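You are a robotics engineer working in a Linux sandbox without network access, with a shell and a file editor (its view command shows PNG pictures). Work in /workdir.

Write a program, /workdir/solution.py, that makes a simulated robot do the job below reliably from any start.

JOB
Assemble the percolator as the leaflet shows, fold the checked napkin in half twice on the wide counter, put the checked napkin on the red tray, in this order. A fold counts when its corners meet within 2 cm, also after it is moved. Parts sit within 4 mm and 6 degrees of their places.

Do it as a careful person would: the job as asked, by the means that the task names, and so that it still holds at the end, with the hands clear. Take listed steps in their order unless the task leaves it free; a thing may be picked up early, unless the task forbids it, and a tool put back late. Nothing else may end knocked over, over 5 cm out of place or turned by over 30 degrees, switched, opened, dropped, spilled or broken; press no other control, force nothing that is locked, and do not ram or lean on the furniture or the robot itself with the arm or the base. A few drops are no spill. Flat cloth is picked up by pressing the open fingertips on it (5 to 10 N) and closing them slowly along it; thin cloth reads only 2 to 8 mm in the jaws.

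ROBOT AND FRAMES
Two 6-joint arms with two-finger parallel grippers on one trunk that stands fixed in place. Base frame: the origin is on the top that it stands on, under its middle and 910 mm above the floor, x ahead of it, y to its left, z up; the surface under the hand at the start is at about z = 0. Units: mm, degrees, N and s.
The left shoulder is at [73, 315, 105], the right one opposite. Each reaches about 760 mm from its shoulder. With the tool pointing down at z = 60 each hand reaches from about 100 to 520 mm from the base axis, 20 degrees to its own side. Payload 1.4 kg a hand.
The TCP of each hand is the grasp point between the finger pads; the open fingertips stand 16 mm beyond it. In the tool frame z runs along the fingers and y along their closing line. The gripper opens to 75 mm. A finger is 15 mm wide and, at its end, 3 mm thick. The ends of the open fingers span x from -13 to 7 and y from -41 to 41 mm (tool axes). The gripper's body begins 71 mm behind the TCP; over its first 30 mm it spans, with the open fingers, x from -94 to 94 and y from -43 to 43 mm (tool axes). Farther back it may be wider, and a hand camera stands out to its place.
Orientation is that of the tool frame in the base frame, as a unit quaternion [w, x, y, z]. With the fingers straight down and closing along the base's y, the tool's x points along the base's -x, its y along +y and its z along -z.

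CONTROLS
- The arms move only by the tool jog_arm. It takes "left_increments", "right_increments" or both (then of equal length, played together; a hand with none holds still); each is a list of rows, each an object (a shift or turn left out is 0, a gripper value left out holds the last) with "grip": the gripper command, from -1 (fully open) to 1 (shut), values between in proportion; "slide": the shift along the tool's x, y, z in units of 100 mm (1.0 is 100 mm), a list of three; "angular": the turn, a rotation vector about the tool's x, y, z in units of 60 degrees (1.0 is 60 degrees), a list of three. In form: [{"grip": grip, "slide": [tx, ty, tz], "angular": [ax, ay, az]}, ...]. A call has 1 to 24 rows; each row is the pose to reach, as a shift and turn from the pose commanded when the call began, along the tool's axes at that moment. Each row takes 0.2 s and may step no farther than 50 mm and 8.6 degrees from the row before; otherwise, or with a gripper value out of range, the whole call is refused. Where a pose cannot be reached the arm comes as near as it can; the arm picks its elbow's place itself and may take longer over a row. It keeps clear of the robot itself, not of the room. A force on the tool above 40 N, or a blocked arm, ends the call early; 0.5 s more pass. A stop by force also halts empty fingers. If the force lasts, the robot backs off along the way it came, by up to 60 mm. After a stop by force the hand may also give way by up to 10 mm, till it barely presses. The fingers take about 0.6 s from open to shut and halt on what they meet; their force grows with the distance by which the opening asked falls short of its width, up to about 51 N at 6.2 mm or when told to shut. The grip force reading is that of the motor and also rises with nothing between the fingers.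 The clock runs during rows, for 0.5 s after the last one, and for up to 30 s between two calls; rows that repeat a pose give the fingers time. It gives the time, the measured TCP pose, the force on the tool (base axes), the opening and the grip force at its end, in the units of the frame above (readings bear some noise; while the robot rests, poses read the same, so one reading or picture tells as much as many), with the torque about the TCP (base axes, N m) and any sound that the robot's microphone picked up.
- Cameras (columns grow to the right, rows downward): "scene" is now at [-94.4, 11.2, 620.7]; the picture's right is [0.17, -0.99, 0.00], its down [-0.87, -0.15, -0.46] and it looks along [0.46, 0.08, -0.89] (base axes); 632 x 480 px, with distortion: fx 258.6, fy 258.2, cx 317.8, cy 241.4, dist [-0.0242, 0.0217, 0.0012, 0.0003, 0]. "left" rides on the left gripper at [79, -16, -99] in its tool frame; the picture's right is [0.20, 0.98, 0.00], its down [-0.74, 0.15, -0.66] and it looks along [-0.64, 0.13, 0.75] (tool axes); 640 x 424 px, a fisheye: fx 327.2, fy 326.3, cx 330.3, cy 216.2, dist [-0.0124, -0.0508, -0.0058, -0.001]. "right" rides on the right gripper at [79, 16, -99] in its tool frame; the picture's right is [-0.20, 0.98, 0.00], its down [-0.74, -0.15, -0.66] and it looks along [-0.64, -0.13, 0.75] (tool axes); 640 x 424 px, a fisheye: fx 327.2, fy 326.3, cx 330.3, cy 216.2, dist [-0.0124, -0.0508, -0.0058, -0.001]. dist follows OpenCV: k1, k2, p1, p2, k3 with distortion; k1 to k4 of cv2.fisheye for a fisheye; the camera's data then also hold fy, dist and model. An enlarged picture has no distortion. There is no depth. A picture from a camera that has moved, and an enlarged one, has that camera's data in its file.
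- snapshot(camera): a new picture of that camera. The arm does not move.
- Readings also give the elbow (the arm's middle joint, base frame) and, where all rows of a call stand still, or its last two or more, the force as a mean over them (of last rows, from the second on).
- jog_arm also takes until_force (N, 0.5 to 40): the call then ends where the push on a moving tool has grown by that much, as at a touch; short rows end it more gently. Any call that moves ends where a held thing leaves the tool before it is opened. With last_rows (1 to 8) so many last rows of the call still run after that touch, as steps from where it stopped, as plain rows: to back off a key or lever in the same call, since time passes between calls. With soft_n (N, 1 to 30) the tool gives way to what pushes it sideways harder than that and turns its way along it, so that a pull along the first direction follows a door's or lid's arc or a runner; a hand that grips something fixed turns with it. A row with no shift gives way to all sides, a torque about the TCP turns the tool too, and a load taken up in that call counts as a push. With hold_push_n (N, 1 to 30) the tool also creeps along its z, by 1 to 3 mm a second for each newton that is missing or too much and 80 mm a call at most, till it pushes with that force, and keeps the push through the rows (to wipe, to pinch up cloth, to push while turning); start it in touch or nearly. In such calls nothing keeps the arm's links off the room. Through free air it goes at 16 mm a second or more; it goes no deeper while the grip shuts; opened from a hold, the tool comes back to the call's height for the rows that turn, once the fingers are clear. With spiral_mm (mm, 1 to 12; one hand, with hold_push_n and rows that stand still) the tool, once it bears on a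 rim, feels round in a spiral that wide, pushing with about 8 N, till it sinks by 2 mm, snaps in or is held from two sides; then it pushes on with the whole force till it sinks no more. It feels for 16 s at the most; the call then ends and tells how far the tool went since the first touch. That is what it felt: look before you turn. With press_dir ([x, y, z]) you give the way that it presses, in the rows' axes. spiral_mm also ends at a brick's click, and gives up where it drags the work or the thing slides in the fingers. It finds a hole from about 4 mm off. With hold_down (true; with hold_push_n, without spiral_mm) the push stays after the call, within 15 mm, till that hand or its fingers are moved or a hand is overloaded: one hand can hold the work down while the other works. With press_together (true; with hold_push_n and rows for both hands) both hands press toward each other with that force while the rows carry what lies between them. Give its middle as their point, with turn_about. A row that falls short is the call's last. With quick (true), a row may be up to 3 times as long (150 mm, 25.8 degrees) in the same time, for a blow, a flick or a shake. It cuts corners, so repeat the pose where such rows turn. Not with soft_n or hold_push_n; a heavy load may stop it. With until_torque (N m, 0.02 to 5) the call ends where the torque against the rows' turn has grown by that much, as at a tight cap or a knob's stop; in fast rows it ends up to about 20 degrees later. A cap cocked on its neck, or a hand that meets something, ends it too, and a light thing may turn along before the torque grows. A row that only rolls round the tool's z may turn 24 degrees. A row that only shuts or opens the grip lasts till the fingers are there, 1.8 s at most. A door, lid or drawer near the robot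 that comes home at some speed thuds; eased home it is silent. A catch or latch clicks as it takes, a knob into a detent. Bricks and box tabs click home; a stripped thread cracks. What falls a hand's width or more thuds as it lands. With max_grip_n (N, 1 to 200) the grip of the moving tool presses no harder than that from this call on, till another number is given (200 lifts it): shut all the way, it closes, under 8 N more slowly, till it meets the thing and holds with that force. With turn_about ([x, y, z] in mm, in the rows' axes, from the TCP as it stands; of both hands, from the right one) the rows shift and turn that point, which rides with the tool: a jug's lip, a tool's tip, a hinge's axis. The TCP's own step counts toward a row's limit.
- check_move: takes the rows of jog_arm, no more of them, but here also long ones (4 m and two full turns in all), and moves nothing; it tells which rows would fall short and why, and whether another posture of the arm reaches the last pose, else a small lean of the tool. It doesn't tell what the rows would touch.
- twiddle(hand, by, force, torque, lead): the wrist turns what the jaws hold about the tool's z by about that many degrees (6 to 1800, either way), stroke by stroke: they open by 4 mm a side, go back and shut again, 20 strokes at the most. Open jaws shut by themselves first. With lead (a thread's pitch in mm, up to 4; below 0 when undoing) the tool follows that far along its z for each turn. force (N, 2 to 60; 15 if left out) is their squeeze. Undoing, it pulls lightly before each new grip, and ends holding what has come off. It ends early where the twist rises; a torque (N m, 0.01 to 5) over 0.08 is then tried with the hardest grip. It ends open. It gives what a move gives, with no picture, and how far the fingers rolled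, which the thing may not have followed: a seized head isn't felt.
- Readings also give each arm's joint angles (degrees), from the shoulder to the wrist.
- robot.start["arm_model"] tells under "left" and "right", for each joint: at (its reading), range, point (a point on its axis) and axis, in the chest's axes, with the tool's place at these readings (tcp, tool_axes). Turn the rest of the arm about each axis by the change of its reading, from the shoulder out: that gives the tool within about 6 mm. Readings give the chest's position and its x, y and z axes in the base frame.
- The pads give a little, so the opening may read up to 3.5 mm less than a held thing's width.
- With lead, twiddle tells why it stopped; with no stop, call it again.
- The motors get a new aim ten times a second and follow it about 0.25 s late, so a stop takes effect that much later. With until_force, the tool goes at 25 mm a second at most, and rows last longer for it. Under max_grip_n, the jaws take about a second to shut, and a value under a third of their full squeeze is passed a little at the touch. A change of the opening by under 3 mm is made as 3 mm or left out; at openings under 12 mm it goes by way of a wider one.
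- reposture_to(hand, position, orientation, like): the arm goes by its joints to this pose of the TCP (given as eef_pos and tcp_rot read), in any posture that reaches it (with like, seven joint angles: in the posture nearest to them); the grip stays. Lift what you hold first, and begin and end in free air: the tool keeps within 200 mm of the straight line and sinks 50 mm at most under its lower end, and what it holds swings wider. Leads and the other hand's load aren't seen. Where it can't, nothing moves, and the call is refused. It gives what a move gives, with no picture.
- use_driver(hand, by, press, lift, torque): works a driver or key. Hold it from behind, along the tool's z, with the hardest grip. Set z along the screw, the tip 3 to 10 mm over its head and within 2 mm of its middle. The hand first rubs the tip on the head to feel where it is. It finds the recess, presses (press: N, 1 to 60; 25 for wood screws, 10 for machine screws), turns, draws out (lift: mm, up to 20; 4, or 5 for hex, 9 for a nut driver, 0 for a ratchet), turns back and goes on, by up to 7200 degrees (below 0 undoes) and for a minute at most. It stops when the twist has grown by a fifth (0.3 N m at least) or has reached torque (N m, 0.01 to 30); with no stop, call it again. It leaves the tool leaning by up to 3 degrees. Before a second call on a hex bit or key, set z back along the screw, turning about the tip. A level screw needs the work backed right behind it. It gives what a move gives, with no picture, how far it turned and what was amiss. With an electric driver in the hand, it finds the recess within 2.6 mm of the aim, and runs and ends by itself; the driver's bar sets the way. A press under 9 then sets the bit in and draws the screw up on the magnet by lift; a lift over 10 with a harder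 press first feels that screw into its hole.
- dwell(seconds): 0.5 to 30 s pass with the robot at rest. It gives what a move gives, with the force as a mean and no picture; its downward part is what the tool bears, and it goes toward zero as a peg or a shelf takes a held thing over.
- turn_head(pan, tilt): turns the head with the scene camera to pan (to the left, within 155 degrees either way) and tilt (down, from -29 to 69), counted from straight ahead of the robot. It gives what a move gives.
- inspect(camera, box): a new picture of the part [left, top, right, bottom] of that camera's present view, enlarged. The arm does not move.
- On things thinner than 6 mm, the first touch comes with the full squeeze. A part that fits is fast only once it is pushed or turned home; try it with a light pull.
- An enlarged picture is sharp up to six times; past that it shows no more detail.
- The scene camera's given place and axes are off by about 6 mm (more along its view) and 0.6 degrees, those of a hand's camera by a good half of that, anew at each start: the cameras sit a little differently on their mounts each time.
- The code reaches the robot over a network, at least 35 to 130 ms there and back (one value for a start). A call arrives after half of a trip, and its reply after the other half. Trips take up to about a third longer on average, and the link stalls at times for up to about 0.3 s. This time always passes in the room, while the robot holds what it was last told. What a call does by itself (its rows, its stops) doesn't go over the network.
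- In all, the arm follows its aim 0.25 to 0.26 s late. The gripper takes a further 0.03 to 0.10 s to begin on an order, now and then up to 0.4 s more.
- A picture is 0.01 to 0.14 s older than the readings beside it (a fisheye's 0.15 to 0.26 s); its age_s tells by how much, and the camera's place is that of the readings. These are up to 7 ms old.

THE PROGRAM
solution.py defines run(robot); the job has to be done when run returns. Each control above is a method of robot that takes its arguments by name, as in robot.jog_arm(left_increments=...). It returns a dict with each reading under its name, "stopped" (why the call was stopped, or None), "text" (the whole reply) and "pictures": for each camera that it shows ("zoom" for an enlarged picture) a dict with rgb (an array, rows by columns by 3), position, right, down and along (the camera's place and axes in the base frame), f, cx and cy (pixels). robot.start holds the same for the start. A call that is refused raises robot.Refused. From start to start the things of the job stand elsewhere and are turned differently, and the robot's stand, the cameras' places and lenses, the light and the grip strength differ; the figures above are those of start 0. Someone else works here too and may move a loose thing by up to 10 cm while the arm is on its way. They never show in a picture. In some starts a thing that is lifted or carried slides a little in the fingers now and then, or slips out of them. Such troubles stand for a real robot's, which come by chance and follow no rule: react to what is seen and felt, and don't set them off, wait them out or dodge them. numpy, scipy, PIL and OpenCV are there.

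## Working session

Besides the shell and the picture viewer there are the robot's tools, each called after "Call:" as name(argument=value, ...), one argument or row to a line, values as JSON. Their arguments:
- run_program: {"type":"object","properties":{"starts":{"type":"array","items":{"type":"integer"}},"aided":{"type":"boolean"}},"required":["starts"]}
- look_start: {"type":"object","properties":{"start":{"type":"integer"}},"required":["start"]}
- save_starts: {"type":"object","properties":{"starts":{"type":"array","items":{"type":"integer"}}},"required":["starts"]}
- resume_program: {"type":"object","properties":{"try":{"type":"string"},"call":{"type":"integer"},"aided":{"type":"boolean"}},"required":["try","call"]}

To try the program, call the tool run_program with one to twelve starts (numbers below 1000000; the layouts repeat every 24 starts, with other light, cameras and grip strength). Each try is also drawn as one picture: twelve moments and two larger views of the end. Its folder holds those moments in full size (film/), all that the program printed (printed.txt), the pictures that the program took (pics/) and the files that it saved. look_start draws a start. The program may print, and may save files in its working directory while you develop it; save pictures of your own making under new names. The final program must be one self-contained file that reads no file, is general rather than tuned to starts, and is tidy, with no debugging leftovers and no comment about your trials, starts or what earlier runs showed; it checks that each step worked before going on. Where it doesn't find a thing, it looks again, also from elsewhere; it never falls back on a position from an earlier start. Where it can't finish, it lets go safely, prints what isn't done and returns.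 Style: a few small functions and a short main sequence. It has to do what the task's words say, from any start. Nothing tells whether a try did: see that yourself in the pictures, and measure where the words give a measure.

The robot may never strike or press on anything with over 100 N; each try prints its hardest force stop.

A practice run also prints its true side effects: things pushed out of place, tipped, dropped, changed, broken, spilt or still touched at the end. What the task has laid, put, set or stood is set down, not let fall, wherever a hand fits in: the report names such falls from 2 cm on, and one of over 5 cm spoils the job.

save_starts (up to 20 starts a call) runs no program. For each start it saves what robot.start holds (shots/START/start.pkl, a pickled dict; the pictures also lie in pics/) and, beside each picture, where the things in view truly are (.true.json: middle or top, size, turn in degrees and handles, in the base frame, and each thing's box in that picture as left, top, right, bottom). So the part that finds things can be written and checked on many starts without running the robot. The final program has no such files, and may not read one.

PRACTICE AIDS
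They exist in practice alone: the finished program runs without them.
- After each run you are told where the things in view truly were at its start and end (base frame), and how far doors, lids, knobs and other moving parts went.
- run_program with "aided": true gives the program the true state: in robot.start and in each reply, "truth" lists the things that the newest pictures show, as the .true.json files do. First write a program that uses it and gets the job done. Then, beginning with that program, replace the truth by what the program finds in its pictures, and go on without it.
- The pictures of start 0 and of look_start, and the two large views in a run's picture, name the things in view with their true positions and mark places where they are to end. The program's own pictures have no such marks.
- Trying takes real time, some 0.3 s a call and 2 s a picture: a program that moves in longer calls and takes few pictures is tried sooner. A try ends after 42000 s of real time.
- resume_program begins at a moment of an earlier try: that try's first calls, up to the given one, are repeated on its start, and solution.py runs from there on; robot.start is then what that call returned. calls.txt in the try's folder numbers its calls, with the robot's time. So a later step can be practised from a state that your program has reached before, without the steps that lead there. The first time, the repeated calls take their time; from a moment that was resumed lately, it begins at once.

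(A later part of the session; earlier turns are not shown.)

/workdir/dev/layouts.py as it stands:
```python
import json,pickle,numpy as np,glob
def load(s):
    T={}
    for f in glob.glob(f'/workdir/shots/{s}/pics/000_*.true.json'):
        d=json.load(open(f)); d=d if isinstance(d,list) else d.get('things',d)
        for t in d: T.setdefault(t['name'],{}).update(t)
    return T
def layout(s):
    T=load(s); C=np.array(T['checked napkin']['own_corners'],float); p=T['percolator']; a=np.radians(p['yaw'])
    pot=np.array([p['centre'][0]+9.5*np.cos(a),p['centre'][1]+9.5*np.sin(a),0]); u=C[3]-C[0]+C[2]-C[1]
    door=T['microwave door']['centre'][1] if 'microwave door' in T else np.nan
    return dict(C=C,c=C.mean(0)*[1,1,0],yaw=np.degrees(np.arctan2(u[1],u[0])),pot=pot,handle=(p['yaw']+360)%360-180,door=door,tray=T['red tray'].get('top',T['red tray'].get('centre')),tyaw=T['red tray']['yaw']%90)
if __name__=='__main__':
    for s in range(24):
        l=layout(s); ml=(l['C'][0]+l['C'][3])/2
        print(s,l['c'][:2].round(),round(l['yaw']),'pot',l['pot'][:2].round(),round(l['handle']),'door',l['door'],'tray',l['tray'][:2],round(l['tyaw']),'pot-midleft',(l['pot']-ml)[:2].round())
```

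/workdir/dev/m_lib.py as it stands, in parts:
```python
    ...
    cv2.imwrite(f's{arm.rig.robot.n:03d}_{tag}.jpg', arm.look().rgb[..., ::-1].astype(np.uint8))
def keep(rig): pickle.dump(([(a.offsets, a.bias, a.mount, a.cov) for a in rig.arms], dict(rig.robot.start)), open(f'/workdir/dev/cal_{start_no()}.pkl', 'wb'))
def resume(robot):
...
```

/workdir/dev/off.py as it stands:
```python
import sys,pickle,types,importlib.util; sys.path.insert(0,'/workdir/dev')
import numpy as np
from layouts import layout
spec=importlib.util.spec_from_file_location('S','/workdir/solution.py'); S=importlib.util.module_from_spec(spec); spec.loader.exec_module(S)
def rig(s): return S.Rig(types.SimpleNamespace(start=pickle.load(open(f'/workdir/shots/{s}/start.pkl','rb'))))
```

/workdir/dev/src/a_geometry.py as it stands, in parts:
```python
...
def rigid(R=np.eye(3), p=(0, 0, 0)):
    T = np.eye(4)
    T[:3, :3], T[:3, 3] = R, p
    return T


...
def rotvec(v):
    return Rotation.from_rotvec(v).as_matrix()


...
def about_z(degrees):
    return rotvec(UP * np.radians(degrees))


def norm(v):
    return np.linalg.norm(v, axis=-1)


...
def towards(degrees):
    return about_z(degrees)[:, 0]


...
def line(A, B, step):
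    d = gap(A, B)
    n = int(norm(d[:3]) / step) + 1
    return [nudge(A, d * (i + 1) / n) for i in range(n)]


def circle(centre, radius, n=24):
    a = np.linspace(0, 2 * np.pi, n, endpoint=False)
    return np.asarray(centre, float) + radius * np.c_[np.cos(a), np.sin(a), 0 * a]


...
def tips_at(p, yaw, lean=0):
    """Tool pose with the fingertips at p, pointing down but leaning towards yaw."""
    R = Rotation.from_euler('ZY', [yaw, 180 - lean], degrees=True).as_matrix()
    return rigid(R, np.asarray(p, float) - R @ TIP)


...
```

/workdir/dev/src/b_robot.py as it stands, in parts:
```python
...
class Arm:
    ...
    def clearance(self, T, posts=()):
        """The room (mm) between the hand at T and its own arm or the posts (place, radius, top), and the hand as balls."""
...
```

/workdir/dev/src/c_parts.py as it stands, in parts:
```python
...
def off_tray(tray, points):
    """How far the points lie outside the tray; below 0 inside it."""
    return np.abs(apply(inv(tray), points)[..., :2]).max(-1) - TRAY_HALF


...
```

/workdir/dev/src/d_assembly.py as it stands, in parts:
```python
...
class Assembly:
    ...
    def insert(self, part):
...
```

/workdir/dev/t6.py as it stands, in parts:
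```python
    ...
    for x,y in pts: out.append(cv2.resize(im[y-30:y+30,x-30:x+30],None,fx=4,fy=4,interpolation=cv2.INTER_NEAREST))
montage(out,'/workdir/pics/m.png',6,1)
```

View /workdir/start0/pics/000_scene.png

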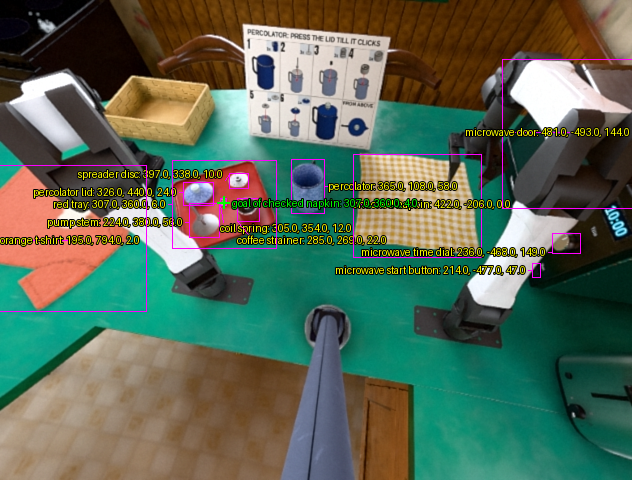

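```bash
cd /workdir/dev; cat > /tmp/pl.py <<'E'
import sys; sys.path.insert(0,'/workdir/dev')
from layouts import *
import cv2
ims=[]
for s in range(24):
    l=layout(s); T=load(s); im=np.full((250,250,3),255,np.uint8)
    P=lambda p:(int(190-p[1]*.3),int(235-p[0]*.3))
    def box(c,a,b,yaw,col):
        u=np.array([np.cos(np.radians(yaw)),np.sin(np.radians(yaw))]); v=np.array([-u[1],u[0]])
        cv2.polylines(im,[np.array([P(np.array(c[:2])+i*a*u+j*b*v) for i,j in((1,1),(1,-1),(-1,-1),(-1,1))])],True,col,1)
    box(l['tray'],130,130,l['tyaw'],(0,0,255)); cv2.circle(im,P(l['pot']),13,(255,0,0),-1); h=np.radians(l['handle']+180); cv2.line(im,P(l['pot']),P(l['pot']+79*np.array([np.cos(h),np.sin(h),0])),(0,0,0),2)
    cv2.circle(im,P((40,0)),11,(90,90,90),-1); box((60,300),36,100,0,(90,90,90)); cv2.circle(im,P((60,300)),51,(200,200,200),1); cv2.circle(im,P((60,300)),146,(200,200,200),1)
    box((320,-190),87,87,0,(0,200,200))
    for n in('percolator leaflet','splint basket'):
        if n in T:
            t=T[n]; c=t.get('centre',t.get('top')); box(c,t['size'][0]/2,t['size'][1]/2,t['yaw'],(0,150,0))
    cv2.putText(im,str(s),(3,15),0,.5,(0,0,0)); ims.append(im)
    if s==0: print(T['percolator leaflet'],T['wide counter'],T['red tray'])
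cv2.imwrite('/workdir/pics/m.png',np.vstack([np.hstack(ims[i:i+6]) for i in range(0,24,6)]))
E
python3 /tmp/pl.py
```

```text
Traceback (most recent call last):
  File "/tmp/pl.py", line 18, in <module>
    if s==0: print(T['percolator leaflet'],T['wide counter'],T['red tray'])
                   ~^^^^^^^^^^^^^^^^^^^^^^
KeyError: 'percolator leaflet'
```

```bash
cd /workdir/dev; sed -i "s/if s==0: print.*/if s==0: print(T['wide counter'],T['red tray'])\n    if 'percolator leaflet' in T and s%4==0: print(s,T['percolator leaflet'])/" /tmp/pl.py; python3 /tmp/pl.py | cut -c1-300
```

```text
{'name': 'wide counter', 'top': [400.0, 70.0, 0.0], 'size': [940.0, 940.0], 'yaw': -90.0} {'name': 'red tray', 'top': [307.0, 360.0, 4.0], 'size': [260.0, 260.0, 12.0], 'yaw': 122.0, 'centre': [307.0, 360.0, 6.0], 'tilt': 0, 'foot_top_z': [0.0, 12.0], 'box': [18, -35, 320, 297]}
8 {'name': 'percolator leaflet', 'centre': [671.0, 124.0, 133.0], 'size': [420.0, 193.0, 265.0], 'yaw': -88.0, 'tilt': 0, 'foot_top_z': [0.0, 265.0], 'box': [2, 218, 329, 530]}
12 {'name': 'percolator leaflet', 'centre': [723.0, 89.0, 133.0], 'size': [420.0, 193.0, 265.0], 'yaw': -81.0, 'tilt': 0, 'foot_top_z': [0.0, 265.0], 'box': [3, 251, 311, 528]}
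16 {'name': 'percolator leaflet', 'centre': [646.0, 113.0, 133.0], 'size': [420.0, 193.0, 265.0], 'yaw': -83.0, 'tilt': 0, 'foot_top_z': [0.0, 265.0], 'box': [2, 220, 323, 521]}
20 {'name': 'percolator leaflet', 'centre': [692.0, 249.0, 133.0], 'size': [420.0, 193.0, 265.0], 'yaw': -83.0, 'tilt': 0, 'foot_top_z': [0.0, 265.0], 'box': [37, 240, 450, 507]}
```

View /workdir/pics/m.png

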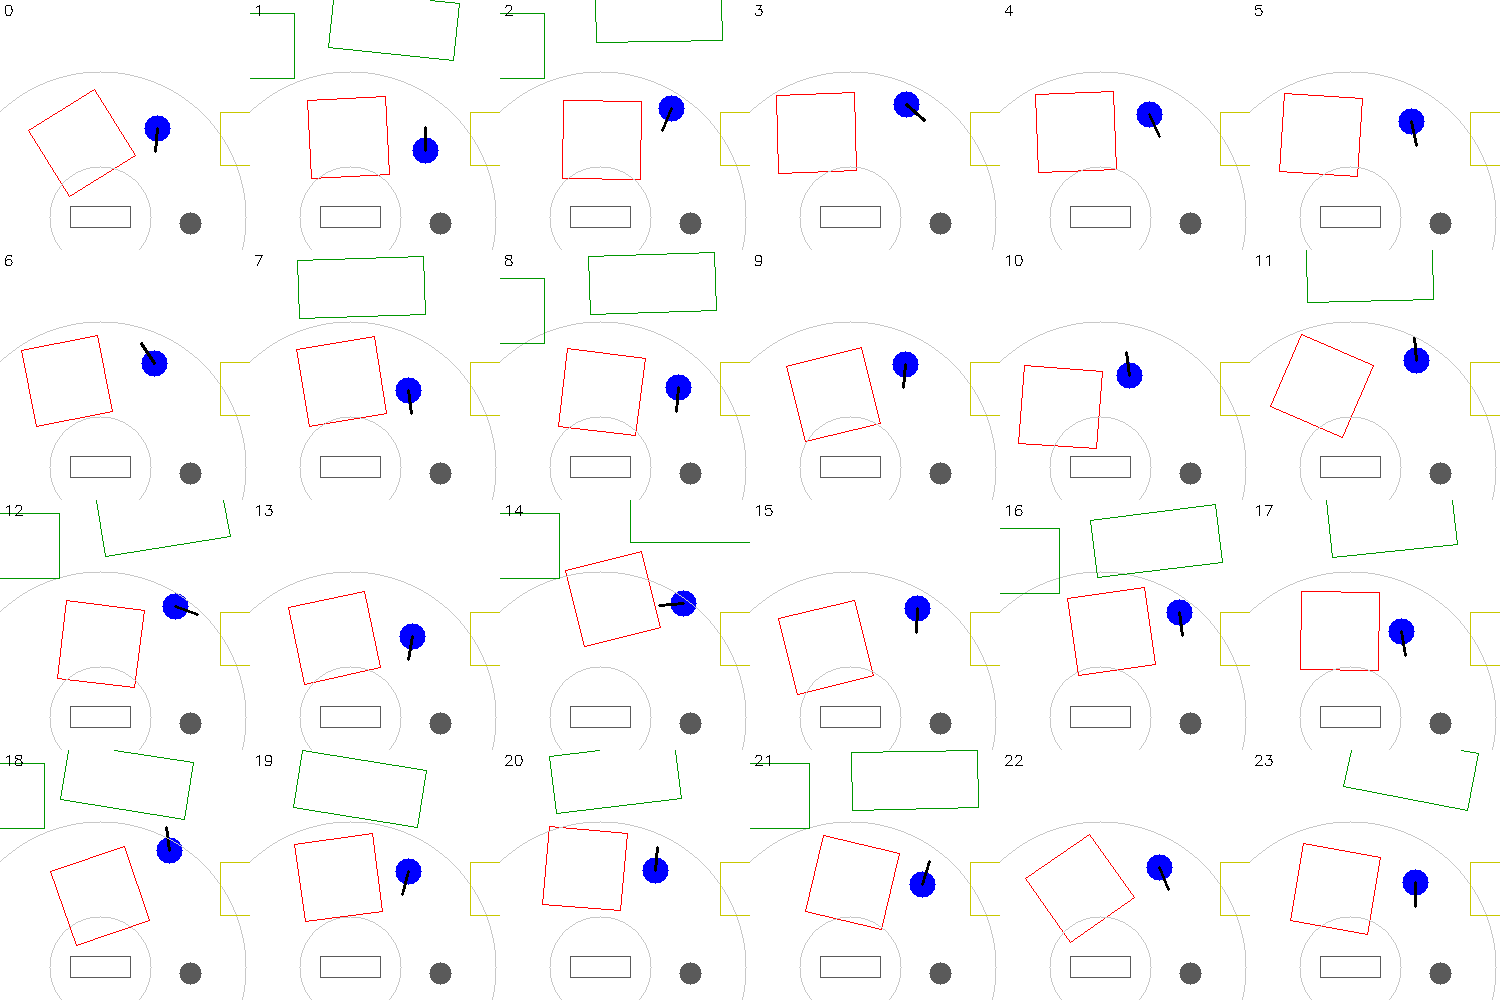

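```bash
cd /workdir/dev; cat > /tmp/ln.py <<'E'
import sys; sys.path.insert(0,'/workdir/dev')
from off import *
UP=S.UP; H=90
def sq(c,th,p):  # distance of points p from square
    d=np.abs((p-c)@S.about_z(th))[...,:2]-H; return S.norm(np.maximum(d,0))+np.minimum(d.max(-1),0)
for s in range(24):
    l=layout(s); r=rig(s); L=r.left; tray=S.rigid(S.about_z(l['tyaw']),np.r_[l['tray'][:2],0]); pot=l['pot']; hd=S.towards(l['handle']+180)
    posts=[(pot,44,118),(pot,10,150),(pot+65*hd,15,110),(pot-50*hd,10,118)]
    O=np.array([pot,(40,0,0),(60,300,0),(60,230,0)]); Rr=np.array([44,36,58,36]); opts=[]
    for th in range(20,131,5):
        u=S.towards(th); v=np.cross(UP,u)
        for off in range(-90,91,15):
            end=tray[:3,3]+v*off
            for back in range(150,400,5):
                c=end-u*back; front=c+u*(H+8)+np.linspace(-H,H,9)[:,None]*v
                if S.off_tray(tray,front).min()>0 and S.off_tray(tray,c+u*(H+28))>0: break
            room=min((sq(c+u*t,th,O)-Rr).min() for t in range(0,back,20))
            opts.append((min(room,25)-.15*abs(off),room,th,off,back,c))
    opts.sort(key=lambda o:-o[0]); out=None
    for o in opts[:25]:
        _,room,th,off,back,c=o; u=S.towards(th); g=c+u*(H-45)
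        hand=max((min(max(L.clearance(S.rigid(R,p-R@S.TIP),posts)[0] for lean in (0,-15,15,-30,30) for R in [S.rotvec(u*np.radians(lean))@S.rotvec(np.cross(u,UP)*np.radians(tl))@S.tips_at(p,th+90*f)[:3,:3]]) for t,tl in ((-0,0),(30,0),(90,0),(160,0)) for p in [g+u*t+UP*(0 if t<40 else 40)]),f) for f in (1,-1))
        sc=o[0]+min(hand[0],15)
        if out is None or sc>out[0]: out=(sc,round(room),th,off,back,c[:2].round(),round(hand[0]),hand[1],round(S.norm((g-L.base)[:2])))
    print(s,*out[1:])
E
python3 /tmp/ln.py
```

```text
0 28 65 15 275 [177. 117.] 16 -1 197
1 32 120 0 270 [459.  72.] 30 -1 421
2 36 70 0 260 [227.  50.] 56 -1 277
3 50 65 0 270 [225. 167.] 33 -1 206
4 39 60 0 275 [206. 143.] 33 -1 206
5 27 60 0 265 [200. 168.] 15 -1 188
6 33 60 0 295 [199. 155.] 21 -1 194
7 46 130 -15 280 [536. 123.] 20 -1 470
8 34 130 -15 285 [504.  85.] 37 1 452
9 31 70 0 275 [207.  97.] 25 -1 229
10 10 80 0 250 [216. 186.] 1 -1 178
11 26 60 0 250 [205. 176.] 32 -1 187
12 51 75 0 250 [237.  56.] 67 -1 276
13 29 130 0 270 [498. 144.] 47 -1 426
14 48 30 0 260 [229. 127.] 71 -1 256
15 41 70 0 275 [198. 122.] 27 -1 205
16 26 65 15 285 [212.   9.] 70 -1 303
17 44 130 -45 275 [558. 151.] 15 -1 483
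18 45 75 0 275 [226.  33.] 64 -1 285
19 32 50 0 295 [167. 111.] 23 -1 206
20 27 50 15 290 [190. 137.] 29 -1 204
21 37 130 -15 275 [530.  91.] 32 1 475
22 32 60 0 265 [189. 138.] 21 -1 196
23 25 60 15 265 [175. 126.] 15 -1 192
```

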